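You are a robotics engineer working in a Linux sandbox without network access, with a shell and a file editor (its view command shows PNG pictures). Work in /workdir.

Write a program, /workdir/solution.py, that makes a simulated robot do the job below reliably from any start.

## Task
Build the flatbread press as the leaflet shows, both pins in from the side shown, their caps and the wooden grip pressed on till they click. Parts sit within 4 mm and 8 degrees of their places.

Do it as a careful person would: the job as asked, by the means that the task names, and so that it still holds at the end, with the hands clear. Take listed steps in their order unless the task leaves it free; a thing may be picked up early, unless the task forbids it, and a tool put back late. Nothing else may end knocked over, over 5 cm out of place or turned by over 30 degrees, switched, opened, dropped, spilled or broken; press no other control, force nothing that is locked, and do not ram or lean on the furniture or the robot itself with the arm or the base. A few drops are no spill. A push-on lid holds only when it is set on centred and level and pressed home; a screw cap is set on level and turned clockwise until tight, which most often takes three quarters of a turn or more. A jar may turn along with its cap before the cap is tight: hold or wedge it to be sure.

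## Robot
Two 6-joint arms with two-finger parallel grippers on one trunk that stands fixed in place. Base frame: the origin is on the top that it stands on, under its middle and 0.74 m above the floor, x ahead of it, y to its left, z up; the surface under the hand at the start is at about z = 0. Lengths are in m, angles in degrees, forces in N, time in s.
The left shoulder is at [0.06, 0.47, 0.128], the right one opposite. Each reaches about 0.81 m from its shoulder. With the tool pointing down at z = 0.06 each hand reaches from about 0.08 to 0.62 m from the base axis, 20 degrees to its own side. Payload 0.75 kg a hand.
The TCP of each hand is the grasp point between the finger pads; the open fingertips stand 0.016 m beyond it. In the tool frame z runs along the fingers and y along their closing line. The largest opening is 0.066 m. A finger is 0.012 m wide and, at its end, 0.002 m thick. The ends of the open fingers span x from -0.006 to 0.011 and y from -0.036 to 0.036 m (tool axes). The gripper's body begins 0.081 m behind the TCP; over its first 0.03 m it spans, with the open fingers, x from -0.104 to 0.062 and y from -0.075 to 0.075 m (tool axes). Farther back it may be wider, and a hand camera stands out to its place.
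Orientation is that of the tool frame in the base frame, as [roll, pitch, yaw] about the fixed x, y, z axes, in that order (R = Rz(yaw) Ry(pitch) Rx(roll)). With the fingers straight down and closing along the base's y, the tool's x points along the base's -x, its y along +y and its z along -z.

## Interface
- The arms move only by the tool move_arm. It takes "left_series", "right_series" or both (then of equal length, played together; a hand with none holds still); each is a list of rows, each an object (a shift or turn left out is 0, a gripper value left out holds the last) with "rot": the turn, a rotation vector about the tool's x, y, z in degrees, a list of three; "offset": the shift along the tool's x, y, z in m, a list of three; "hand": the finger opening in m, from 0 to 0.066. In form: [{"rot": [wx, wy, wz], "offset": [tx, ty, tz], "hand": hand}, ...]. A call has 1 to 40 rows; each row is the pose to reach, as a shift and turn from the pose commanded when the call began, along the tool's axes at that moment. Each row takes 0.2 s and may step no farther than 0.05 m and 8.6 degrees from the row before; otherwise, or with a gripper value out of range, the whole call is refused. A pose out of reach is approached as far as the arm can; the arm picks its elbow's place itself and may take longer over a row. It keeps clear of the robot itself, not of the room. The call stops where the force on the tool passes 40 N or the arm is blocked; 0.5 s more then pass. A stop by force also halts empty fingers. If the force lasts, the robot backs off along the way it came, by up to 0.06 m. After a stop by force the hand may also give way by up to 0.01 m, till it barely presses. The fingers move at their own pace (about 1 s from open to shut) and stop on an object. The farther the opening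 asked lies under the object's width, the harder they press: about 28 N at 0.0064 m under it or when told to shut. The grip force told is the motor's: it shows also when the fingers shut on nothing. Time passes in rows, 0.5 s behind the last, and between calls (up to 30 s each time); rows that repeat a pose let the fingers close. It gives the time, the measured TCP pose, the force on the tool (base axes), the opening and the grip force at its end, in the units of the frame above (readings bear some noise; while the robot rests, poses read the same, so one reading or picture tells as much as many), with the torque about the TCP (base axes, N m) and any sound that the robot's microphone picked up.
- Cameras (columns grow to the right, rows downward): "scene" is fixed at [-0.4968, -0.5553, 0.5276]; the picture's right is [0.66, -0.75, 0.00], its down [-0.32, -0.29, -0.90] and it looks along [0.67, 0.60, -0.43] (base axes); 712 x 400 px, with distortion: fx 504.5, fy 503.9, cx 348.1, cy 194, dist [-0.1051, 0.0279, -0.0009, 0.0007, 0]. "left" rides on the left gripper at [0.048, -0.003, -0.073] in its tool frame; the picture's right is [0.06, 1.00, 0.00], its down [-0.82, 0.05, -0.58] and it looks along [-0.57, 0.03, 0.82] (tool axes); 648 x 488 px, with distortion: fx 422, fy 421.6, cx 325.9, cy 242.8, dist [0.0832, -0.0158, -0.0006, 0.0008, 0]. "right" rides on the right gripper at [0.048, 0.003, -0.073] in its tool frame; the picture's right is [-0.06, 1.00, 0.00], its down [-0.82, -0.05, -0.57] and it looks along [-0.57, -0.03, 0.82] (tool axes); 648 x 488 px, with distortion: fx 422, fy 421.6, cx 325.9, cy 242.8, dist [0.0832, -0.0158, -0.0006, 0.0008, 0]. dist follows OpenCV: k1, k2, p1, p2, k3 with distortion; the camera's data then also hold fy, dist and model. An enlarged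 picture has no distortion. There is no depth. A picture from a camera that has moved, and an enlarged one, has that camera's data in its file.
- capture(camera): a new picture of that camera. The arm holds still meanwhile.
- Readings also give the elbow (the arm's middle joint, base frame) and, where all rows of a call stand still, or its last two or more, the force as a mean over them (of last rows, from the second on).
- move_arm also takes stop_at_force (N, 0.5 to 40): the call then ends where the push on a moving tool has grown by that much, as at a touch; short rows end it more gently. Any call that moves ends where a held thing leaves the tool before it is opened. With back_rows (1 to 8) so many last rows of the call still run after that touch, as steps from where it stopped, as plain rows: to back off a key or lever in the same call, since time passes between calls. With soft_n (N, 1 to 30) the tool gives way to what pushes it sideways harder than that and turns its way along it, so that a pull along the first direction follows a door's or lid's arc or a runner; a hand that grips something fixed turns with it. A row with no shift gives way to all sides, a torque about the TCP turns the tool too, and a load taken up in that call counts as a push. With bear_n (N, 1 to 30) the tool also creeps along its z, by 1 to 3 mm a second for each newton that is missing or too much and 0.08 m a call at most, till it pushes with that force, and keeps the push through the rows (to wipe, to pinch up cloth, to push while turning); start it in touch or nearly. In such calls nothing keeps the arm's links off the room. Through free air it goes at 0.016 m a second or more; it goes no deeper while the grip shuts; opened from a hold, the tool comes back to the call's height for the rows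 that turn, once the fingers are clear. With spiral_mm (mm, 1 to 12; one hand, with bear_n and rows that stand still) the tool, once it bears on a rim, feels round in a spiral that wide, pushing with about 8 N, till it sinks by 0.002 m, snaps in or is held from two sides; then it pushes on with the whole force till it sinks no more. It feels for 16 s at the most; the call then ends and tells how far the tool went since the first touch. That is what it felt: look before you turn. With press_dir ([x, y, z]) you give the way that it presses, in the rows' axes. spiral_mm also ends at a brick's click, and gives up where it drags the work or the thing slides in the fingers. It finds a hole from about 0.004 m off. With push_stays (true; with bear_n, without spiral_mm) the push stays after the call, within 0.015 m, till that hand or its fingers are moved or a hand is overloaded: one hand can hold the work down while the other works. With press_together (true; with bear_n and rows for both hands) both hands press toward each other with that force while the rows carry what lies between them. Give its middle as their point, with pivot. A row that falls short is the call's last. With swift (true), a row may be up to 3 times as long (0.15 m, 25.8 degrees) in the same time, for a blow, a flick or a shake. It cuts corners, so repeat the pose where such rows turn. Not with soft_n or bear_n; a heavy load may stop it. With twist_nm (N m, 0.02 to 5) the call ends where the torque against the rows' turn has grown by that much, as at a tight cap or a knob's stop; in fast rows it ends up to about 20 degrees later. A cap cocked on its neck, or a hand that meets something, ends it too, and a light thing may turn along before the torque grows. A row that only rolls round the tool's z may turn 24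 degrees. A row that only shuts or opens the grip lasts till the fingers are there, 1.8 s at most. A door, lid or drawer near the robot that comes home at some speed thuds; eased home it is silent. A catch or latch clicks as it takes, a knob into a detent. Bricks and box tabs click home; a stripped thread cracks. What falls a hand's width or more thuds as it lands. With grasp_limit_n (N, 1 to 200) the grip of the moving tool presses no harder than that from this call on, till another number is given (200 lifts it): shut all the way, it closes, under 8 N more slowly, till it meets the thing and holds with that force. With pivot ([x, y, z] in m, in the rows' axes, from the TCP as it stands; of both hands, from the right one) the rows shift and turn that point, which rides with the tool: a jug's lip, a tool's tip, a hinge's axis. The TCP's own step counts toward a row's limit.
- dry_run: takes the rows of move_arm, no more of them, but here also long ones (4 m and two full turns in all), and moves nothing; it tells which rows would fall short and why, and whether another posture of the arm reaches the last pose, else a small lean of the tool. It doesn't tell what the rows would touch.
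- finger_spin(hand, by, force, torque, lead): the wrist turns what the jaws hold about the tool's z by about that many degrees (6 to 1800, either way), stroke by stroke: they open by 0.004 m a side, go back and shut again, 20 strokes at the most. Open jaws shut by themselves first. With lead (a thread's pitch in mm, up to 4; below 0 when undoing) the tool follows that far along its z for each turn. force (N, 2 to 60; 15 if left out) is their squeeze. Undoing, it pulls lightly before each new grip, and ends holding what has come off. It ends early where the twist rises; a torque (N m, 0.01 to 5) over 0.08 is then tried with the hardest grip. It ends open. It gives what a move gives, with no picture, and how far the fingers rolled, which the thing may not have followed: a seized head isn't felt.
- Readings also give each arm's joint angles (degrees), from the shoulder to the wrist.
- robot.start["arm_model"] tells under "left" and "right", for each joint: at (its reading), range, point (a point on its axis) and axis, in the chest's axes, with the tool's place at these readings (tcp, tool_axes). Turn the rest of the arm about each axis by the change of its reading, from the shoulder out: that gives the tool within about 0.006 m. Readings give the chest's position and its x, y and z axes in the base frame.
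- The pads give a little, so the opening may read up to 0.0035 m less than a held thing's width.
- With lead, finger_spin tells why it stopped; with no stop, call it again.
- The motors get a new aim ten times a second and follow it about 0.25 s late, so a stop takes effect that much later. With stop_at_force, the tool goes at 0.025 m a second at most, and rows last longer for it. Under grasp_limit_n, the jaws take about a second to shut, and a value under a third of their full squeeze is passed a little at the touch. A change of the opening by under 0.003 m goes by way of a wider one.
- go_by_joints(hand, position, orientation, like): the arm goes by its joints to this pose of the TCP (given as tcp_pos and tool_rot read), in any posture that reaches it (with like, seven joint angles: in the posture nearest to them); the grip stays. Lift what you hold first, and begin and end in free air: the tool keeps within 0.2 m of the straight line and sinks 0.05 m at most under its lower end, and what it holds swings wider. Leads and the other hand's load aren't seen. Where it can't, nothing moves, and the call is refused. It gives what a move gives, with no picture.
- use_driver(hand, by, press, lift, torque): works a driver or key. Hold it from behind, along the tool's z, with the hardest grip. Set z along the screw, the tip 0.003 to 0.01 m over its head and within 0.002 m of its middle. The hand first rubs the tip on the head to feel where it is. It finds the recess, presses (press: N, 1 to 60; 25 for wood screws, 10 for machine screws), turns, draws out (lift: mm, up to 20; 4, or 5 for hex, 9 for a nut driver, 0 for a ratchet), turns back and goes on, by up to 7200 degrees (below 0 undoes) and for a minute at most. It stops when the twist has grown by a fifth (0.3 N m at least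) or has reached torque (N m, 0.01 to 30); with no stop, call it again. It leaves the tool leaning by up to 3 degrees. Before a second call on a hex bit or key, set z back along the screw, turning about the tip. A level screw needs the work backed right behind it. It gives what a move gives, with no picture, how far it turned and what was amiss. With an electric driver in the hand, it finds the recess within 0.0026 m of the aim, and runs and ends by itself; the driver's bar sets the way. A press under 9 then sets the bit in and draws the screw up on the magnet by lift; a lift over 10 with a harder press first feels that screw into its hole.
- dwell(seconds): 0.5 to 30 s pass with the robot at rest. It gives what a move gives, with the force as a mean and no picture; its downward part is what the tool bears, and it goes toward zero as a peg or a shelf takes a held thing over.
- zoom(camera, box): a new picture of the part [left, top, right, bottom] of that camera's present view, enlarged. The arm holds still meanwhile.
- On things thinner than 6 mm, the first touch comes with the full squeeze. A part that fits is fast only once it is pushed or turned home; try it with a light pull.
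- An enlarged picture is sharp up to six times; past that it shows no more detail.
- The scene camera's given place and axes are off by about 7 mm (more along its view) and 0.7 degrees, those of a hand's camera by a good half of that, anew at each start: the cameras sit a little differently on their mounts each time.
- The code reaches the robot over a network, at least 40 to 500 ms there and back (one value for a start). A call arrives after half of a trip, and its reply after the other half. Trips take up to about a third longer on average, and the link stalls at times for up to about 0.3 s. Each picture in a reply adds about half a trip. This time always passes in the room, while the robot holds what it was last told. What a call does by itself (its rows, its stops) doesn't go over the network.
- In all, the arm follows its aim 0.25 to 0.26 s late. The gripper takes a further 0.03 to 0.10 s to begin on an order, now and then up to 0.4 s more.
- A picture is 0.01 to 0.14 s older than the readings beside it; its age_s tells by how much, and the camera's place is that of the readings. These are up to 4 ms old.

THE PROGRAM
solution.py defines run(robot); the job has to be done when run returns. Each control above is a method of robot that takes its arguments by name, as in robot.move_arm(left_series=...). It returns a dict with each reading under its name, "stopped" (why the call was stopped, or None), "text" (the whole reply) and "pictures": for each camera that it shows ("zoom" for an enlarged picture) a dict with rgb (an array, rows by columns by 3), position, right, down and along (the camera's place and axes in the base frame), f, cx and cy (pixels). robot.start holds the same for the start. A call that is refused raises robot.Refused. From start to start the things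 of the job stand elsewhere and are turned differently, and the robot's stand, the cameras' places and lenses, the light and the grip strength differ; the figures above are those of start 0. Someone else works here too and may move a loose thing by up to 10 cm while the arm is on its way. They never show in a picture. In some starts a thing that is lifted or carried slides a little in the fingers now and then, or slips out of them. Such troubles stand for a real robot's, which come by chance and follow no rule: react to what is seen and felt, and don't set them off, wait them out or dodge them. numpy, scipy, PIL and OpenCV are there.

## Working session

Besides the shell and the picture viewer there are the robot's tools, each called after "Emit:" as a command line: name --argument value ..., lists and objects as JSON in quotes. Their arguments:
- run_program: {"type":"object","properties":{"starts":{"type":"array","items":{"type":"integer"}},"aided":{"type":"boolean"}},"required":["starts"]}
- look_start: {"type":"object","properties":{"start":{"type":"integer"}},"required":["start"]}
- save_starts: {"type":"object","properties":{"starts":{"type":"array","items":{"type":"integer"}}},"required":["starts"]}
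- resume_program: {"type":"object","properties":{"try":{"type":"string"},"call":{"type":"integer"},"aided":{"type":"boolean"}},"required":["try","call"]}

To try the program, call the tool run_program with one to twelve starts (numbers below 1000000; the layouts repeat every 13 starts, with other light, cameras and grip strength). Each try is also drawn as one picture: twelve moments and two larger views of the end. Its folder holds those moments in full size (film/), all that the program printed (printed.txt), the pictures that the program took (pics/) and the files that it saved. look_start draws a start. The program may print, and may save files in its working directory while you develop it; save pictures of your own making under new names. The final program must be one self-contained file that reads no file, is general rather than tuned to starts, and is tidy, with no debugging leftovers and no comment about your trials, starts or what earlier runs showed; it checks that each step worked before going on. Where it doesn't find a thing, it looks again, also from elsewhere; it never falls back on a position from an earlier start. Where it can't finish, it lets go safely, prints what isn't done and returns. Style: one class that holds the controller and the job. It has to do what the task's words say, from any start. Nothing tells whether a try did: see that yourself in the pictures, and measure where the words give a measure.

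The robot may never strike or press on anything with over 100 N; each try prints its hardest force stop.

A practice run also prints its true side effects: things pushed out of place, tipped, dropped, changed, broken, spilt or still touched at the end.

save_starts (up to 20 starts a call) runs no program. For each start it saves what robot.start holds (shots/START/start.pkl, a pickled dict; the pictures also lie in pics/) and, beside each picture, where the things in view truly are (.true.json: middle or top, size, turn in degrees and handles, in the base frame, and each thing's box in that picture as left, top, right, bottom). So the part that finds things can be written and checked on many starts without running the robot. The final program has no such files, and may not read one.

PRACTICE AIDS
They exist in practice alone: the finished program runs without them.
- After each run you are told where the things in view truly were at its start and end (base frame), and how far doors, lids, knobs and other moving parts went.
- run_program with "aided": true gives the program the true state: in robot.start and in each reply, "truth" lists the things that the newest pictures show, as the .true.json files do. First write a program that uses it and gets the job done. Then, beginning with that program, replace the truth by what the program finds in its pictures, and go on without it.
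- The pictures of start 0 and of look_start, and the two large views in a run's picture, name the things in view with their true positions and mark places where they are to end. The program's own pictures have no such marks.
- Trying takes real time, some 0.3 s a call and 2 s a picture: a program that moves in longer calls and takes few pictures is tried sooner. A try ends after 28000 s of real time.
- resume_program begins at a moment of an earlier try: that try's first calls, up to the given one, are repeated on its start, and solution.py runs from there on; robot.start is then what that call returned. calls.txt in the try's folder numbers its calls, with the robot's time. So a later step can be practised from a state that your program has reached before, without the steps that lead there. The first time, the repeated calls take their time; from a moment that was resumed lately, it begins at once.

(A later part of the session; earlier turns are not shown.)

```bash
cd /workdir; cat src/d_vision.py
```

```text
# ---------------------------------------------------------------- pictures

TABLE_GRID = np.mgrid[-40:70, -50:50, 0:1].reshape(3, 110, 100).transpose(1, 2, 0) * 0.01


def camera_pose(picture):
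    u, _, vt = np.linalg.svd(np.c_[picture["right"], picture["down"], picture["along"]])
    return pose(picture["position"], u @ vt)


def make_view(picture, rig, mount, **more):
    """A picture with its lens, and its camera's place on the rig (a hand or the room) that carries it."""
    image = cv2.GaussianBlur(picture["rgb"].astype(np.float32), (0, 0), 0.8)
    return Bag(rig=rig, mount=mount, image=image, size=image.shape[1::-1],
               focal=np.array([picture["f"], picture.get("fy", picture["f"])]),
               centre=np.array([picture["cx"], picture["cy"]]), dist=np.array(picture.get("dist", np.zeros(5)), float), **more)


def tones(rgb):
    """Lightness, redness and blueness on a scale on which shadows count for little."""
    return np.log(rgb + 20) @ np.array([[25, 130, 0], [25, -130, -130], [25, 0, 130]], np.float32)


def project(view, points):
    """Pixels of points given in the camera's frame."""
    flat = np.clip(points[..., :2] / np.maximum(points[..., 2:], 1e-3), -1.3, 1.3)
    x, y = flat[..., 0], flat[..., 1]
    k1, k2, p1, p2, k3 = view.dist
    r2 = x * x + y * y
    gain = 1 + r2 * (k1 + r2 * (k2 + r2 * k3))
    bent = np.stack([x * gain + 2 * p1 * x * y + p2 * (r2 + 2 * x * x),
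                     y * gain + 2 * p2 * x * y + p1 * (r2 + 2 * y * y)], -1)
    return bent * view.focal + view.centre


def onto_level(view, camera, pixels, height):
    """Where the rays through the pixels meet a level plane, and how far that is from the camera."""
    flat = cv2.undistortPoints(((np.reshape(pixels, (-1, 2)) - view.centre) / view.focal)[:, None], np.eye(3), view.dist)[:, 0]
    rays = np.c_[flat, np.ones(len(flat))] @ camera[:3, :3].T
    depth = (camera[2, 3] - height) / np.maximum(-rays[:, 2], 0.05)
    return camera[:3, 3] + rays * depth[:, None], depth


def inside(view, pixels, margin=3):
    return ((pixels > margin) & (pixels < np.array(view.size) - 1 - margin)).all(-1)


def sample(image, pixels):
    pixels = np.asarray(pixels, np.float32)
    return cv2.remap(image, pixels[..., 0], pixels[..., 1], cv2.INTER_LINEAR, borderMode=cv2.BORDER_REPLICATE)


def outline(form, view, placed, others=(), most=260):
    """The shape's edge points that the camera sees; poses are in the camera's frame."""
    eye = inv(placed)[:3, 3]
    ray = unit(eye - form.core)
    face1, face2 = (form.n1 * ray).sum(1), (form.n2 * ray).sum(1)
    border = face1 * face2 <= 0
    index = np.flatnonzero((border | (form.sharp & (np.minimum(face1, face2) > 0.12))) & (form.trust > 0))
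    shown = inside(view, project(view, apply(placed, form.core[index])))
    share = form.trust[index] @ shown / max(form.trust[index].sum(), 1)
    index = index[shown]
    index = index[(np.arange(len(index)) * 0.618034) % 1 < 1.5 * most / max(len(index), 1)]
    middle = unit(form.n1[index] + form.n2[index])
    side = unit(np.cross(form.tangent[index], ray[index]))
    side *= np.where((side * middle).sum(1) < 0, -1, 1)[:, None]
    points = form.core[index] + form.rounding[index, None] * np.where(border[index, None], side, middle)
    seen = ~hidden(form, eye, points + 0.2 * MM * middle, 0.1 * MM, form.owner[index])
    facing = form.trust[index] @ seen
    for other, where, margin in others:
        seen &= ~hidden(other, inv(where)[:3, 3], apply(inv(where) @ placed, points), margin)
    index, points, side = index[seen], points[seen], side[seen]
    pixels = project(view, apply(placed, points))
    normal = unit(project(view, apply(placed, points + 1e-4 * form.tangent[index])) - pixels)[:, ::-1] * (1, -1)
    return Bag(points=points, pixels=pixels, normal=normal, trust=form.trust[index] * np.where(border[index], 1.0, 0.4),
               share=share * form.trust[index].sum() / max(facing, 1))


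def outlines(view, poses):
    """The name, outline and pixels per mm of each body in a view; a body with a margin only hides others."""
    camera = inv(poses[view.rig] @ view.mount)
    for body in view.bodies:
        name, form, margin = body
        if margin is None:
            others = [(b[1], camera @ poses[b[0]], b[2] or 0.3 * MM) for b in view.bodies if b is not body]
            edge = outline(form, view, camera @ poses[name], others)
            if len(edge.points) > 5:
                yield name, edge, view.focal[0] * MM / np.median(apply(camera @ poses[name], edge.points)[:, 2])


def find_edges(view, edge, reach):
    """The three best steps of colour across each edge point: their offsets in pixels and their strengths."""
    offsets = np.arange(-reach - 3, reach + 4)
    along = edge.normal[:, ::-1] * (1, -1)
    across = edge.pixels[:, None] + offsets[:, None] * edge.normal[:, None]
    profile = sum(sample(view.image, across + k * along[:, None]) for k in (-3, -1.5, 0, 1.5, 3)) / 5
    shade = tones(profile)
    step = norm(shade[:, 2:] - shade[:, :-2], axis=2) * inside(view, across[:, 1:-1], 0)
    here = step[:, 2:-2]
    strength = np.where((here >= step[:, 1:-3]) & (here > step[:, 3:-1]), here, 0)
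    best = np.argsort(-strength, axis=1)[:, :3]
    strength = np.take_along_axis(strength, best, 1)
    worth = np.clip((strength - 2.5) / 9, 0, 1) * (strength / np.maximum(strength[:, :1], 1e-6)) ** 0.75
    window = best[..., None] + np.arange(5)
    rise = ((profile[:, 2:] - profile[:, :-2]) ** 2).sum(2)[np.arange(len(across))[:, None, None], window] ** 1.5 + 1e-6
    return (rise * offsets[1 + window]).sum(2) / rise.sum(2), worth


def fit_poses(poses, views, ties, reaches):
    """Moves the named poses till the edges of each view's bodies lie on those in its picture.

    A view's bodies are (pose name, shape, margin).
    ties: (name, parent name or None, expected pose in the parent, spread).
    reaches: how far to look for an edge in each round, in mm.
    Gives the poses, and for each rig and body its counts of matched and of all edge points.
    """
    poses, column = dict(poses), {name: 6 * k for k, name in enumerate(poses)}
    for reach_mm in reaches:
        groups = []
        for view in views:
            for name, edge, scale in outlines(view, poses):
                reach = int(np.clip(reach_mm * scale, 3, 70))
                groups.append((view, name, edge, scale, reach, *find_edges(view, edge, reach)))
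        for narrow in (0.6, 0.4, 0.25, 0.17):
            H, g = np.zeros((6 * len(poses),) * 2), np.zeros(6 * len(poses))
            counts = {pair: np.zeros(2) for pair in product(poses, poses)}
            for view, name, edge, scale, reach, offsets, worth in groups:
                placed = inv(poses[view.rig] @ view.mount) @ poses[name]
                points = apply(placed, edge.points)
                miss = offsets - ((project(view, points) - edge.pixels) * edge.normal).sum(1)[:, None]
                noise = np.hypot(0.4, 0.12 * scale)
                weight = worth / (1 + (miss / max(narrow * reach, 1.5 * noise)) ** 2) ** 2
                pick = np.arange(len(miss)), weight.argmax(1)
                counts[view.rig, name] += edge.trust @ ((worth[pick] > 0.15) & (np.abs(miss[pick]) < 3 * noise)), edge.trust.sum()
                weight = weight[pick] * edge.trust * min(1, 60 / len(miss)) / noise ** 2
                pull = np.c_[edge.normal, -(edge.normal * points[:, :2]).sum(1) / points[:, 2]] * view.focal[0] / points[:, 2:]
                J = np.zeros((len(miss), len(g)))
                for key, frame, sign in ((name, placed, 1), (view.rig, inv(view.mount), -1)):
                    local = pull @ frame[:3, :3]
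                    J[:, column[key]:column[key] + 6] += sign * np.c_[local, np.cross(apply(inv(frame), points), local)]
                H += J.T @ (J * weight[:, None])
                g += J.T @ (weight * miss[pick])
            for name, parent, expected, sigma in ties:
                relative = inv(poses[parent]) @ poses[name] if parent else poses[name]
                J = np.zeros((6, len(g)))
                J[:, column[name]:column[name] + 6] = np.eye(6)
                if parent:
                    J[:, column[parent]:column[parent] + 6] = -adjoint(inv(relative))
                error = inv(expected) @ relative
                J[:3] = error[:3, :3] @ J[:3]
                H += J.T @ (J / sigma[:, None] ** 2)
                g -= J.T @ (to_twist(error) / sigma ** 2)
            step = np.linalg.solve(H, g)
            poses = {name: T @ from_twist(step[column[name]:column[name] + 6]) for name, T in poses.items()}
    return Bag(poses=poses, counts=counts)


def match(fit, view, *names):
    """The share of the bodies' edge points that lie on edges of a view's picture."""
    hits, total = sum(fit.counts[view.rig, name] for name in names)
    return hits / max(total, 8)


def edge_maps(view, shrink):
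    """For eight directions, how clearly an edge runs near each pixel of the shrunk picture."""
    small = tones(cv2.resize(view.image, None, fx=1 / shrink, fy=1 / shrink, interpolation=cv2.INTER_AREA))
    gx, gy = (cv2.Sobel(small, cv2.CV_32F, *order, scale=0.25) for order in ((1, 0), (0, 1)))
    maps = []
    for angle in np.arange(8) * np.pi / 8:
        across = norm(gx * np.cos(angle) + gy * np.sin(angle), axis=2)
        along = norm(gy * np.cos(angle) - gx * np.sin(angle), axis=2)
        clear = np.sqrt(np.clip((across - 1.5 * along - 3) / 50, 0, 1)).astype(np.float32)
        maps.append(cv2.GaussianBlur(cv2.dilate(clear, np.ones((3, 3))), (0, 0), 1.0))
    return np.array(maps)


def direction_bins(normal):
    return np.round(np.arctan2(normal[..., 1], normal[..., 0]) * 8 / np.pi).astype(int) % 8


def best_slide(maps, shrink, edges, radius):
    """The shift in pixels, up to the radius, that lays outlines best on the picture's edges, and its score."""
    r = int(radius / shrink) + 1
    padded = np.pad(maps, ((0, 0), (r, r + 1), (r, r + 1)))
    total = np.zeros((2 * r + 1, 2 * r + 1), np.float32)
    for edge in edges:
        for k, (u, v), trust in zip(direction_bins(edge.normal), (edge.pixels / shrink).astype(int), edge.trust):
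            total += trust * padded[k, v:v + 2 * r + 1, u:u + 2 * r + 1]
    v, u = np.unravel_index(total.argmax(), total.shape)
    return np.array([u - r, v - r]) * shrink, total.max() / max(sum(edge.trust.sum() for edge in edges), 8)


def best_shift(view, poses, names, radius):
    """The shift across the line of sight, up to a radius in mm, that lays some bodies best on a picture's edges."""
    seen = [(edge, scale) for name, edge, scale in outlines(view, poses) if name in names]
    if not seen:
        return np.zeros(3)
    scale = max(seen, key=lambda entry: entry[0].trust.sum())[1]
    shrink = max(1, 0.6 * scale)
    slide = best_slide(edge_maps(view, shrink), shrink, [edge for edge, _ in seen], radius * scale)[0]
    return (poses[view.rig] @ view.mount)[:3, :2] @ slide / scale * MM


def free_pixels(view):
    """The picture's pixels that the hand's own fingers leave free."""
    rows, columns = np.mgrid[2:view.size[1]:4, 2:view.size[0]:4]
    rays = np.c_[(np.c_[columns.ravel(), rows.ravel()] - view.centre) / view.focal, np.ones(rows.size)]
    covered = hidden(finger_shape(round(view.width)), view.mount[:3, 3], apply(view.mount, rays), 2 * MM)
    return cv2.resize(covered.reshape(rows.shape).astype(np.uint8), view.size) == 0


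def against_table(view):
    """The picture's tones less those of the table, which is the yellowest wide surface in it."""
    shade = tones(view.image)
    free = shade[free_pixels(view)][::7]
    return shade - np.median(free[np.abs(free[:, 2] - np.percentile(free[:, 2], 25)) < 3], 0)


def patches(view, camera, part):
    """Where on the table the patches lie that have a part's colour and about its size, largest first."""
    shade = against_table(view)
    mask = ((shade > part.colour[0]) & (shade < part.colour[1])).all(2) & free_pixels(view)
    _, _, stats, centres = cv2.connectedComponentsWithStats(cv2.morphologyEx(mask.astype(np.uint8), cv2.MORPH_OPEN, np.ones((4, 4))))
    if len(stats) == 1:
        return []
    spots, depth = onto_level(view, camera, centres[1:], part.rests[0][2, 3] + part.middle[2] * MM)
    area = stats[1:, cv2.CC_STAT_AREA] * (depth / view.focal[0] / MM) ** 2
    return [spots[k] for k in np.argsort(-area) if part.area[0] < area[k] < part.area[1] and depth[k] < 0.55][:5]


def shows_bore(view, seen, half):
    """Whether the end of a cap or grip that faces the camera has a dark hole; None if no end faces it well."""
    eye = (inv(seen) @ view.mount)[:3, 3]
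    if abs(eye[0]) - half * MM < 0.25 * norm(eye):
        return None
    angles = np.arange(16) * np.pi / 8
    rings = [[(np.sign(eye[0]) * half, r * np.cos(a), r * np.sin(a)) for a in angles] for r in (2, 7.5)]
    inner, outer = np.median(tones(sample(view.image, project(view, apply(inv(view.mount) @ seen, np.array(rings) * MM))))[..., 0], 1)
    return outer - inner


def leaflet_place(bare):
    """The leaflet's pose: where its footprint best fills a bay in the map of bare table."""
    cells, best = np.mgrid[-25:26, -25:26, 0:1].reshape(3, 51, 51).transpose(1, 2, 0) * 10, (-np.inf, None)
    for yaw in range(0, 360, 2):
        back, aside, _ = apply(turn("z", -yaw), cells).transpose(2, 0, 1)
        outside = np.maximum(np.abs(back - 70) - 70, np.abs(aside) - 210)
        border = (outside > 3) & (outside < 25) & (back < 120)
        kernel = np.where(outside < -3, -4, border * np.where(np.abs(aside) > 210, 2, 1))
        score = cv2.filter2D(bare, -1, kernel.astype(np.float32), borderType=cv2.BORDER_CONSTANT)
        if score.max() > best[0]:
            best = score.max(), on_table(*TABLE_GRID.reshape(-1, 3)[score.argmax(), :2], yaw)
    return best[1]


def bare_table(view, camera):
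    """Which cells of the table's grid a view shows to be bare."""
    shade = against_table(view)
    plain = (np.abs(shade[..., 1:]) < (12, 7)).all(2) & (shade[..., 0] > -45) & free_pixels(view)
    points = apply(inv(camera), TABLE_GRID)
    pixels = project(view, points)
    shown = inside(view, pixels) & (points[..., 2] > 0.05) & (norm(points, axis=2) < 0.6)
    return sample(cv2.erode(plain.astype(np.float32), np.ones((5, 5))), pixels) * shown
```

```bash
cd /workdir; cat src/e_move.py
```

```text
class PressBuilder:
    """Moves the two arms, keeps track of the parts, and takes the leaflet's steps in their order."""

    def __init__(self, robot):
        self.robot, self.random = robot, np.random.default_rng(0)
        self.arms = []
        for hand in ("left", "right"):
            chain = make_chain(robot.start, hand)
            mount = inv(chain.tool) @ camera_pose(robot.start["pictures"][hand])
            self.arms.append(Bag(hand=hand, chain=chain, joints=chain.at, aim=chain.at, offsets=np.zeros(6), fix=EYE,
                                 mount=mount, opening=OPEN, load=None, hold=None, bias=EYE, drag=None))
        self.stand = stand_shape([arm.chain for arm in self.arms])
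        self.places = {"leaflet": shift(310)}    # till it is seen, the far side of the table is left to the leaflet
        self.floor = 0.07                        # and till the parts are seen, the hands stay over all of them
        self.views, self.table, self.mounted, self.mishaps = [], None, [], 0
        self.homes, self.strayed = {}, {}        # where parts were picked up, and where those that left their places were last
        self.snapped = self.askew = False        # whether the part in hand has clicked on, and whether the last one must be laid anew
        self.read(robot.start)

    # ------------------------------------------------------------ the arms

    def read(self, reply):
        for arm in self.arms:
            rough = np.array(reply[arm.hand + "_joint angles"])[arm.chain.used] * DEG
            weights = 1 / spread(1, 1)
            J = weights[:, None] * jacobian(arm.chain, rough)
            miss = weights * to_twist(inv(forward(arm.chain, rough)[0]) @ read_pose(reply, arm.hand))
            arm.joints = rough + np.linalg.solve(J.T @ J + np.eye(6) / DEG ** 2, J.T @ miss)
            arm.width, arm.force = reply[arm.hand + "_grip_width"] / MM, np.array(reply[arm.hand + "_contact_force"])
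        for sound in re.findall("snap|click|pop", "".join(re.findall("^heard.*", reply["text"], re.M))):
            self.snapped = sound != "pop"
        return reply

    def other(self, arm):
        return self.arms[arm is self.arms[0]]

    def tool(self, arm, joints=None):
        """Where the hand truly is at these joint readings."""
        return forward(arm.chain, (arm.joints if joints is None else joints) + arm.offsets)[0] @ arm.fix

    def solve(self, arm, goals, near=None):
        """Joint readings for true poses of the hand, and the degrees of freedom left there (below 0: out of reach)."""
        goals = np.asarray(goals) @ inv(arm.fix)
        joints, found = solve_joints(arm.chain, goals, first_guess(arm.chain, goals) if near is None else near + arm.offsets)
        return joints - arm.offsets, np.where(found, freedom(arm.chain, joints - arm.offsets), -99)

    def limbs(self, arm, joints, opening):
        """The shapes of an arm with their poses; the fingers and their load come first."""
        tool, links = forward(arm.chain, joints + arm.offsets)
        tool = tool @ arm.fix
        load = [(kind(arm.load).form, tool @ arm.hold)] if arm.load else []
        return [(finger_shape(round(opening)), tool)] + load + [(GRIPPER, tool)] + [(bone, links[k]) for k, bone in arm.chain.bones]

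    def clearance(self, arm, joints, opening=None, slack=0, skip=(), partner=None):
        """Free millimetres round the arm in each posture; with slack, fingers and load may come nearer, most of all to what parts lie on."""
        limbs = self.limbs(arm, np.atleast_2d(joints), arm.width if opening is None else opening)
        points = np.concatenate([apply(T, form.skin) for form, T in limbs], 1)
        tips = np.arange(points.shape[1]) < sum(len(form.skin) for form, _ in limbs[:2 if arm.load else 1])
        if partner is None:
            partner = self.limbs(self.other(arm), self.other(arm).joints, self.other(arm).width)
        things = [("robot", *limb) for limb in [(self.stand, EYE)] + partner]
        things += [(name, kind(name).form, T) for name, T in self.places.items() if name not in (arm.load, *skip)]
        flat, rooms = points.reshape(-1, 3), []
        for name, free in [("table", flat[:, 2] - self.floor)] + [(name, gap(form, T, flat)) for name, form, T in things]:
            free = free.reshape(points.shape[:2]) / MM
            eased = {"table": 8 * free + 12, "rest": 5 * free + 4}.get(slack and name, free + slack)
            rooms.append(np.where(tips, eased, free).min(1))
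        return np.min(rooms, 0)

    def rehearse(self, arm, corners, then=()):
        """Through how many postures, after a way along corners, the robot would take the arm; below 0 if it ends on the way.

        The robot is asked only where the arm folds up close to its own foot.
        """
        way = between(np.array([arm.aim, *corners]))
        way = way[np.unique(np.linspace(1, len(way) - 1, 40 - len(then)).astype(int))]
        path = np.array([*way, *then])
        short = path[:, 2].max() > 130 * DEG and re.search(r"fall short: row (\d+)", self.robot.dry_run(**rows_for(arm, path))["text"])
        return int(short[1]) - 1 - len(way) if short else len(then)

    def send(self, aims, pace=30, rest=0):
        """Leads the motors' aims along paths of joint angles, given as (arm, path); pace is in mm for each row."""
        tracks = []
        for arm, path in aims:
            path = np.vstack([arm.aim, path])
            poses = forward(arm.chain, path)[0]
            distance, angle = apart(poses[:-1], poses[1:])
            tracks.append((arm, path, np.r_[0, np.cumsum(np.maximum(distance / pace, angle / min(7, pace)) + 1e-9)]))
        count = int(max(marks[-1] for _, _, marks in tracks)) + 1
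        shares = np.minimum(np.arange(1, count + rest + 1) / count, 1)
        for chunk in np.array_split(shares, len(shares) // 25 + 1):
            series = {}
            for arm, path, marks in tracks:
                steps = np.array([np.interp(chunk * marks[-1], marks, column) for column in path.T]).T
                series.update(rows_for(arm, steps))
                arm.aim = steps[-1]
            reply = self.read(self.robot.move_arm(**series))
            if reply["stopped"] or "out of reach" in reply["text"]:
                for arm, _ in aims:
                    arm.aim, arm.drag = arm.joints, None
                return False
        return True

    def follow(self, arm, path, pace=30, rest=0):
        """Takes the joints along a path, with the aim led ahead by the joints' play."""
        lead, aims = arm.aim - arm.joints, []
        for before, joints in zip(np.vstack([arm.joints, path]), path):
            lead = np.clip(lead + (joints - before) * PLAY / (0.08 * DEG), -PLAY, PLAY)
            aims.append(joints + lead)
        done, arm.drag = self.send([(arm, np.array(aims))], pace, rest), None
        arm.aim = arm.joints + np.clip(arm.aim - arm.joints, -PLAY, PLAY)
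        return done

    def trace(self, arm, poses):
        """The joint path through a row of poses, as far as they are in reach."""
        path = [arm.joints]
        for T in poses:
            joints, free = self.solve(arm, T, path[-1])
            if free < -6:
                break
            path.append(joints)
        return np.array(path[1:])

    def glide(self, arm, goal, pace=15, rest=0):
        """Moves the hand straight toward a pose; tells whether it went all the way."""
        start = self.tool(arm)
        twist = to_twist(inv(start) @ goal)
        count = int(max(apart(start, goal)) / 8) + 1
        path = self.trace(arm, [start @ from_twist(twist * k / count) for k in range(1, count + 1)])
        return len(path) > 0 and self.follow(arm, path, pace, rest) and len(path) == count

    def inch(self, arm, point, goal):
        """One fine step that brings a point of the hand toward a place.

        Each joint's lead and play are kept as a cloud of guesses, which every step's outcome narrows.
        """
        if arm.drag is None:
            play = PLAY * np.exp(self.random.normal(0.12, 0.25, (500, 6)))
            lead = play * np.clip((arm.aim - arm.joints) / PLAY + self.random.normal(0, 0.4, play.shape), -1, 1)
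            arm.drag = Bag(play=play, offset=lead - arm.aim + arm.joints)
        drag, aimed = arm.drag, forward(arm.chain, arm.aim)[0]
        lead, here = drag.offset + arm.aim - arm.joints, apply(self.tool(arm), point)
        per_shift = inv(jacobian(arm.chain, arm.aim))[:, :3] @ aimed[:3, :3].T * MM
        per_turn = (apply(self.tool(arm, arm.joints + 1e-4 * np.eye(6)), [point])[:, 0] - here) / 1e-4 / MM
        step = (goal - here) / MM
        for scatter in (6, 2.5, 1, 0.4):
            steps = step + np.vstack([np.zeros(3), self.random.normal(0, scatter, (300, 3))])
            turns = yielded(lead[:60] + (steps @ per_shift.T)[:, None], drag.play[:60], 1.6)
            misses = turns.mean(1) @ per_turn - (goal - here) / MM
            step = steps[np.argmin((misses ** 2).sum(1) + 0.4 * turns.var(1) @ (per_turn ** 2).sum(1) + 3e-4 * (steps ** 2).sum(1))]
        before, aim = arm.joints, solve_joints(arm.chain, shift(*step) @ aimed, arm.aim)[0]
        done = self.send([(arm, aim[None])], rest=2)
        surprise = (arm.joints - before - yielded(drag.offset + aim - before, drag.play, 1.6)) / (np.array([3, 3, 7, 5, 7, 5]) * 0.01 * DEG)
        for j, weights in enumerate((1 + surprise.T ** 2 / 6) ** -3.5):
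            kept = self.random.choice(len(weights), len(weights), p=weights / weights.sum())
            drag.offset[:, j], drag.play[:, j] = drag.offset[kept, j], drag.play[kept, j]
        drag.offset += self.random.normal(0, 0.025 * DEG, lead.shape)
        drag.play *= np.exp(self.random.normal(0, 0.03, lead.shape))
        return done

    def settle(self, arm, goal, within=1.0, point=np.zeros(3), tries=10):
        """Moves straight to a pose, and corrects till a point of the hand is within so many mm of its place."""
        for attempt in range(tries):
            distance, angle = apart(self.tool(arm) @ pose(point), goal @ pose(point))
            if attempt < 2 and (distance > 6 or angle > 1.0):
                done = self.glide(arm, goal, rest=2)
            elif distance > within:
                done = self.inch(arm, point, apply(goal, point))
            else:
                return True
            if not done or (np.abs(arm.aim - arm.joints) > 3 * PLAY)[1:3].any():
                self.relax(arm)
                break
        return False

    def rise(self, arm, height, pace=20):
        return self.glide(arm, shift(z=height) @ self.tool(arm), pace)

    def set_fingers(self, arm, opening, rest=0):
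        arm.opening = min(opening, OPEN)
        self.send([(arm, arm.aim[None])], rest=rest)

    def routes(self, arm, goal):
        """Ways to a posture as rows of corners, from the plainest to ever wider detours."""
        def raised(joints, height):
            lifted, free = self.solve(arm, shift(z=height) @ self.tool(arm, joints), joints)
            return lifted if free > 0 else joints
        yield [goal]
        for first, last in ((50, 0), (0, 50), (50, 50), (110, 50), (50, 110), (120, 120)):
            yield [raised(arm.joints, first), raised(goal, last), goal]
        yield wide_way(arm.joints, goal)
        for width in np.linspace(5, 35, 60):
            first, last = raised(arm.joints, self.random.uniform(0, 120)), raised(goal, self.random.uniform(0, 120))
            middle = (first + last) / 2 + (self.random.normal(size=6) * (1, 0.6, 0.6, 0.3, 0.5, 2) - (0, 0.5, 0, 0, 0, 0)) * width * DEG
            if freedom(arm.chain, middle) > 0:
                yield [first, middle, last, goal]

    def travel(self, arm, goal, opening=None):
        """Takes the arm to a posture by a way that keeps clear of all that is known."""
        if opening is not None and opening < arm.opening:
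            self.set_fingers(arm, opening)
        for _ in range(3):
            need = min(22, self.clearance(arm, [arm.joints, goal]).min()) - 3
            best, room = None, min(need, 6)
            for corners in self.routes(arm, goal):
                free = self.clearance(arm, between(np.array([arm.joints, *corners]), 2.5)).min()
                if free >= room and self.rehearse(arm, corners) == 0:
                    best, room = corners, free
                    if free >= need:
                        break
            if best is None:
                break
            corners = [b for a, b in zip([arm.joints] + best, best) if np.abs(b - a).max() > 1e-4]
            if all(self.follow(arm, between(np.array([arm.joints, corner]))[1:], 22 if arm.load else 35, rest=2) for corner in corners):
                if opening is not None and opening > arm.opening:
                    self.set_fingers(arm, opening)
                return
            self.check_load(arm)
            self.rise(arm, 20)
        raise RuntimeError(f"the {arm.hand} arm finds no clear way")

    def reach(self, arm, goal, opening=None):
        joints, free = self.solve(arm, goal)
        if free < 0:
            raise RuntimeError(f"the {arm.hand} hand can't reach where it has to go")
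        self.travel(arm, joints, opening)

    def check_load(self, arm):
        if arm.load and arm.width < kind(arm.load).width - 7.5:
            name, arm.load = arm.load, None
            self.strayed[name] = apply(self.tool(arm) @ arm.hold, np.array(kind(name).middle) * MM) * (1, 1, 0)
            raise RuntimeError(f"the {name} slipped out of the fingers")

    def choose(self, arm, goals, costs, need=20, test=None, **how):
        """Of many poses of the hand, the posture for a cheap one that is in reach and clear; or None."""
        joints, free = self.solve(arm, goals)
        costs = costs + np.maximum(0, 20 - free) / 10 + np.abs(joints - arm.joints).max(1) / (400 * DEG)
        order = [k for k in np.argsort(costs) if free[k] > 4]
        for first in range(0, len(order), 12):
            batch = order[first:first + 12]
            for k, free_mm in zip(batch, self.clearance(arm, joints[batch], **how)):
                if free_mm >= need and (test is None or test(joints[k])) and self.rehearse(arm, wide_way(arm.aim, joints[k])) == 0:
                    return joints[k]
        return None

    def park(self, arm):
        """Raises the hand and takes it to its own side."""
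        x, y, _ = arm.chain.points[0]
        spots = list(product((0.22, 0.16), (0.1, 0, -0.1), (0.2, 0.26)))
        goals = [pose((x + ahead, y - np.sign(y) * inward, z)) @ pointing(-60 * np.sign(y)) for ahead, inward, z in spots]
        posture = self.choose(arm, goals, np.arange(len(goals)) * 0.3, need=30)
        if posture is not None:
            self.travel(arm, posture)

    # ------------------------------------------------------------ looking

    def shoot(self, arm, target=None, span=None):
        """A view from the hand's camera; with a target, enlarged to a span in mm around it."""
        picture = None
        if target is not None:
            lens = make_view(self.robot.start["pictures"][arm.hand], arm.hand, arm.mount)
            point = apply(inv(self.tool(arm) @ arm.mount), target)
            size = np.array(lens.size)
            half = size / size[1] * max(lens.focal[0] * span * MM / 2 / max(point[2], 0.03), size[1] / 8)
            if half[1] < 0.42 * size[1]:
                centre = np.clip(project(lens, point), half, size - half)
                box = np.r_[centre - half, centre + half].round().astype(int).tolist()
                picture = self.robot.zoom(camera=arm.hand, box=box)["pictures"]["zoom"]
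        if picture is None:
            picture = self.robot.capture(camera=arm.hand)["pictures"][arm.hand]
        return make_view(picture, arm.hand, arm.mount, arm=arm, joints=arm.joints, width=arm.width)

    def face(self, arm, target, distance, wish, test=None):
        """Brings the hand's camera to look at a point, from about a wished (heading or headings, tilt)."""
        stances = np.array(list(product(range(-180, 180, 15), (-25, -10, 5, 20, 35), (1, 1.25))))
        ray = apply(arm.mount, [(0, -0.18 * far * distance, far * distance) for far in stances[:, 2]])
        goals = np.array([pose(target) @ pointing(heading, tilt) @ pose(-point) for (heading, tilt, _), point in zip(stances, ray)])
        costs = np.abs(wrap(stances[:, :1] - wish[0])).min(1) / 30 + np.abs(stances[:, 1] - wish[1]) / 20 + 4 * stances[:, 2]
        posture = self.choose(arm, goals, costs, need=25, test=test, opening=OPEN)
        if posture is not None:
            self.travel(arm, posture, OPEN)
        return posture is not None
```

```bash
cd /workdir; cat src/f_look.py
```

```text
    def camera(self, view):
        return self.tool(view.arm, view.joints) @ view.mount

    def figure(self, name):
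        """The shape that is looked for: the base with all that is mounted on it, and the rest with its pins."""
        return press_shape(tuple(self.mounted)) if name == "base" and self.mounted else FULL_REST if name == "rest" else kind(name).form

    def hunt(self, view, name, place, turns, radius, loose=spread(1, 0.25), least=0.3, about=None):
        """Seeks a thing near a place in a view, turned about a point of it by any of the angles and shifted by up to a radius in mm.

        Gives the share of its outline that is in sight and that matches, and its pose as seen from the hand and in the room.
        """
        part, form, tool, best = kind(name), self.figure(name), self.tool(view.arm, view.joints), None
        about = np.array(part.middle) * MM if about is None else about
        scale = view.focal[0] * MM / max(apply(inv(tool @ view.mount) @ place, about)[2], 0.05)
        grain = max(1 / scale, np.clip(part.size / 80, 0.7, 2.5))
        maps, fingers = edge_maps(view, grain * scale), finger_shape(round(view.width))
        view.bodies, screens = [(name, form, None), (view.rig, fingers, 1.5 * MM)], [(fingers, inv(view.mount), 1.5 * MM)]
        ties = [(view.rig, None, tool, loose)]
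        tipped = (1, 1, 5, 1, 12, 1) if "pin" in name and name in self.strayed else 1
        for reach in (radius, 4 * grain):
            camera, centre, scored = tool @ view.mount, apply(place, about), []
            for angle in turns:
                guess = pose(centre) @ turn("z", angle) @ pose(-centre) @ place
                edge = outline(form, view, inv(camera) @ guess, screens, 100)
                if edge.share > least:
                    slide, score = best_slide(maps, grain * scale, [edge], reach * scale)
                    moved = onto_level(view, camera, project(view, apply(inv(camera), centre)) + slide, centre[2])[0][0]
                    scored.append((score * edge.share ** 0.3, pose(moved - centre) @ guess))
            starts = []
            for angle in (0, 160, 9, 9):
                starts += [guess for _, guess in sorted(scored, key=lambda entry: -entry[0])
                           if all(apart(guess, other)[1] > angle for other in starts)][:1]
            for guess in starts:
                fit = fit_poses({view.rig: camera @ inv(view.mount), name: guess}, [view],
                                ties + [(name, None, guess, lying(guess) * tipped)], np.array([4, 2.5, 1.5, 0.8]) * grain)
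                seen = inv(fit.poses[view.rig]) @ fit.poses[name]
                share = outline(form, view, inv(view.mount) @ seen, screens).share
                find = Bag(match=match(fit, view, name), share=share, worth=match(fit, view, name) * share ** 0.2,
                           seen=seen, place=self.tool(view.arm, view.joints) @ seen, eye=self.camera(view)[:3, 3])
                if best is None or find.worth > best.worth:
                    best, tool, place = find, fit.poses[view.rig], fit.poses[name]
            if best is None or best.match < 0.35:
                break
        return best

    def seek(self, view, name, place, radius, loose=spread(1, 0.25)):
        """A good find of a thing near a place, however it is turned and, if it has strayed, however it lies; or None."""
        part = kind(name)
        starts = [level(place) @ rest for rest in part.rests] if name in self.strayed else [place]
        finds = [self.hunt(view, name, start, range(0, 360, 4 if part.size > 80 else 10), radius, loose) for start in starts]
        return max((find for find in finds if find and find.match > part.match and find.share > 0.55),
                   key=lambda find: find.worth, default=None)

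    def spot(self, view, name, loose=spread(1, 0.25)):
        """All the finds of a kind of thing in a view, wherever they are, the best first."""
        part = kind(name)
        spots = patches(view, self.camera(view), part)
        if name == "base" and self.mounted:
            spots += patches(view, self.camera(view), kind("plate"))
        finds = [self.seek(view, name, on_table(x, y, 0) @ shift(-part.middle[0]) @ part.rests[0], 6 + part.size / 6, loose)
                 for x, y, _ in spots]
        return sorted(filter(None, finds), key=lambda find: -find.worth)

    def gauge_camera(self, arm, views):
        """Finds how the camera sits on the hand, from the fingers' outlines at several openings."""
        for view in views:
            view.bodies = [("fingers", fingertip_shape(view.width), None)]
        ties = [(arm.hand, None, EYE, spread(0.01, 0.01)), ("fingers", None, EYE, spread(5, 0.25))]
        best, fingers = 0.88, None
        for depth, aside, ahead in product((0, -6, 6), (0, -4, 4), (0, -3, 3)):
            fit = fit_poses({arm.hand: EYE, "fingers": shift(ahead - 0.7 * depth, aside, depth)}, views, ties, (8, 5, 3, 2, 1))
            if match(fit, views[0], "fingers") > best:
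                best, fingers = match(fit, views[0], "fingers"), fit.poses["fingers"]
            if best > 0.95:
                break
        if fingers is not None:
            arm.mount = inv(fingers) @ arm.mount
        return fingers is not None

    def gauge_joints(self, sights):
        """Finds the errors of the joints' readings from sights (view, base as seen from the hand); gives the worst miss."""
        def misses(x):
            for arm, mine in zip(self.arms, x[:24].reshape(2, 12)):
                arm.offsets, arm.fix = mine[:6], from_twist(mine[6:])
            self.places["base"] = base = on_table(x[24], x[25], x[26] / DEG)
            errors = [to_twist(inv(base) @ self.tool(view.arm, view.joints) @ seen) / spread(0.8, 0.3) for view, seen in sights]
            return np.r_[np.ravel(errors), x[:24] / np.tile(np.r_[np.ones(6) * 3 * DEG, spread(1.5, 0.6)], 2)]

        base = self.places["base"]
        x = least_squares(misses, np.r_[np.zeros(24), base[:2, 3], yaw_of(base) * DEG], loss="soft_l1", f_scale=2, x_scale=0.01).x
        return np.abs(misses(x)[:-24]).reshape(-1, 6).max(1)

    def look_for_base(self, arm, round_):
        """Gauges the hand's camera over the middle of the table, and finds the base from there."""
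        side = np.sign(arm.chain.points[0, 1])
        gauged = False
        for x, y, heading in ((0.19, 0.04, -90), (0.2, -0.06, -60), (0.17, 0.14, -120), (0.26, 0.04, -30), (0.1, 0.1, -150)):
            if self.face(arm, (x, y * side, 0), 0.36, ((heading + 25 * round_) * side, -10)):
                views = [self.shoot(arm)]
                if not gauged:
                    self.set_fingers(arm, 24, rest=3)
                    gauged = self.gauge_camera(arm, views + [self.shoot(arm)])
                    views[0].mount = arm.mount
                finds = self.spot(views[0], "base", spread(10, 4)) if gauged else []
                if finds and finds[0].match > 0.78:
                    self.places["base"] = finds[0].place
                    return views[0], finds[0].seen
        raise RuntimeError("the base is not found")

    def calibrate(self):
        """Looks at the base from many postures of both arms, to learn where the hands truly are."""
        for round_ in range(3):
            sights = []
            for arm in self.arms:
                side = np.sign(arm.chain.points[0, 1])
                sights.append(self.look_for_base(arm, round_))
                for heading, tilt, distance in ((-15, -10, 0.28), (-50, 5, 0.26), (-90, -25, 0.26), (-125, 20, 0.27),
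                                                (-165, -10, 0.28), (-75, 20, 0.3), (-140, -10, 0.3), (-35, -10, 0.3)):
                    if sum(view.arm is arm for view, _ in sights) < 6 and self.face(
                            arm, apply(self.places["base"], (0, 0, 0.03)), distance, (heading * side, tilt)):
                        view = self.shoot(arm)
                        self.views.append(view)
                        for find in self.spot(view, "base", spread(8, 3))[:1]:
                            if find.match > 0.78:
                                sights.append((view, find.seen))
                                self.places["base"] = find.place
                self.park(arm)
            misses = self.gauge_joints(sights)
            good = [sight for sight, miss in zip(sights, misses) if miss < 3.5]
            if all(sum(view.arm is arm for view, _ in good) >= 5 for arm in self.arms):
                self.gauge_joints(good)
                return
        raise RuntimeError("the views of the base don't agree")

    def note(self, name, finds):
        """Takes the first of the finds that no known thing accounts for or stands before as a thing's place."""
        apart_from = self.mounted if name == "base" else ["rest"] if "pin" in name else []
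        things = [(self.stand, EYE)] + [(kind(other).form, T) for other, T in self.places.items() if other not in apart_from]
        alike = [T for other, T in self.places.items() if kind(other) is kind(name)]
        for find in finds:
            top = apply(shift(z=4) @ find.place, np.array([kind(name).middle]) * MM)
            if (self.inland(top)[0] > 0 and all(norm(T[:2, 3] - find.place[:2, 3]) > 17 * MM for T in alike)
                    and not any(hidden(form, apply(inv(T), find.eye), apply(inv(T), top))[0] for form, T in things)):
                self.places[name] = find.place
                return

    def inland(self, points):
        """How many mm points lie within the table's edge."""
        return -(points[..., :2] @ self.table[:, :2].T + self.table[:, 2]).max(-1) / MM

    def stations(self, arm):
        """Points of the table on an arm's side that a search looks at, each with a heading."""
        side = np.sign(arm.chain.points[0, 1])
        return [((x, y * side, 0), heading * side) for x, y, heading in (
            (0.27, 0.19, -20), (0.22, 0.34, -75), (0.04, 0.27, -100), (0.12, 0.16, -90),
            (0.16, 0.27, 20), (0.02, 0.14, -150), (0.33, 0.3, -120), (0.2, 0.02, -90), (0.08, 0.3, -30))]

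    def survey(self):
        """Maps the table and the leaflet's stand, and notes the things that it sees on the way."""
        fresh = []
        for arm in self.arms:
            for target, heading in self.stations(arm)[:4]:
                if self.face(arm, target, 0.33, (heading, -10)):
                    fresh.append(self.shoot(arm))
            self.park(arm)
        bare = np.max([bare_table(view, self.camera(view)) for view in self.views + fresh], 0).astype(np.float32)
        self.table = ConvexHull(TABLE_GRID[cv2.morphologyEx(bare, cv2.MORPH_OPEN, np.ones((5, 5))) > 0.5][:, :2]).equations
        self.places["leaflet"], self.views = leaflet_place(bare), []
        for names in (["rest"], ["plate"], ["lever"], ["low cap", "high cap"], ["grip"]):
            finds = sorted((find for view in fresh for find in self.spot(view, names[0])), key=lambda find: -find.match * find.share)
            for name in names:
                self.note(name, finds)

    def search(self, name):
        """Looks from place after place for a thing whose place isn't known, first round where it was last."""
        spots = [(arm, *station) for arm in self.arms for station in self.stations(arm)[::-1]]
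        if name in self.strayed:
            near = self.strayed[name]
            arm = min(self.arms, key=lambda arm: norm(arm.chain.points[0] - near))
            spots.sort(key=lambda spot: (spot[0] is not arm, norm(near - spot[1])))
            spots = [(arm, near, heading * np.sign(arm.chain.points[0, 1])) for heading in (-60, -130, 20)] + spots
        for arm, target, heading in spots:
            if name not in self.places and not arm.load and self.face(arm, target, 0.3, (heading + 11 * self.mishaps, -10)):
                self.note(name, self.spot(self.shoot(arm), name))
        if name not in self.places:
            raise RuntimeError(f"the {name} is not found")

    def find_parts(self):
        """Makes sure that each part has a known place; of the pins, the one that is easier to get at is used first."""
        self.search("rest")
        if self.floor:
            foot = self.worker("low pin").chain.points[0]
            self.places["rest"] = rest = level(self.places["rest"]) @ kind("rest").rests[0]
            grooves = sorted((rest @ groove for groove in GROOVES), key=lambda T: norm(T[:3, 3] - foot))
            self.places["high pin"], self.places["low pin"] = grooves
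        for name in PARTS:
            self.search(name)
        self.floor = 0.0

    def inspect(self, arm, name):
        """Takes a close, whole look at a part, and finds it anew if it has gone."""
        part = kind(name)
        lens = make_view(self.robot.start["pictures"][arm.hand], arm.hand, arm.mount)
        for attempt in range(6):
            place = self.places[name]
            centre = apply(place, np.array(part.middle) * MM)

            def whole(joints):
                camera = inv(self.tool(arm, joints) @ arm.mount)
                screens = [(finger_shape(OPEN), inv(arm.mount), 4 * MM), (self.stand, camera, 0)]
                return outline(part.form, lens, camera @ place, screens, 80).share > (0.97 if attempt < 3 else 0.8)

            across = 90 if part.size > 100 else 0
            heading = min((yaw_of(place) + across + flip + 25 * (attempt % 3) * (-1) ** attempt for flip in (0, 180)),
                          key=lambda h: abs(wrap(h + 70 * np.sign(arm.chain.points[0, 1]))))
            if not self.face(arm, centre, 0.16 + part.size * 0.45 * MM, (heading, 5), whole):
                continue
            view = self.shoot(arm, centre, part.size + 55)
            find = self.seek(view, name, place, 14 + part.size / 8)
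            if find is None:
                self.strayed[name] = centre * (1, 1, 0)
                del self.places[name]
                self.search(name)
                continue
            self.places[name] = find.place
            if name == "base":
                self.places.update({other: find.place @ SEATS[other] for other in self.mounted})
            if name.split()[-1] in ("cap", "grip"):
                bored = shows_bore(view, find.seen, np.max(part.form.skin[:, 0]) / MM)
                if bored is None:
                    continue
                if (bored > 4) != ((inv(find.seen) @ view.mount)[0, 3] > 0):
                    self.places[name] = find.place @ turn("z", 180)
            if find.share > 0.78:
                return
        raise RuntimeError(f"the {name} can't be made out")
```

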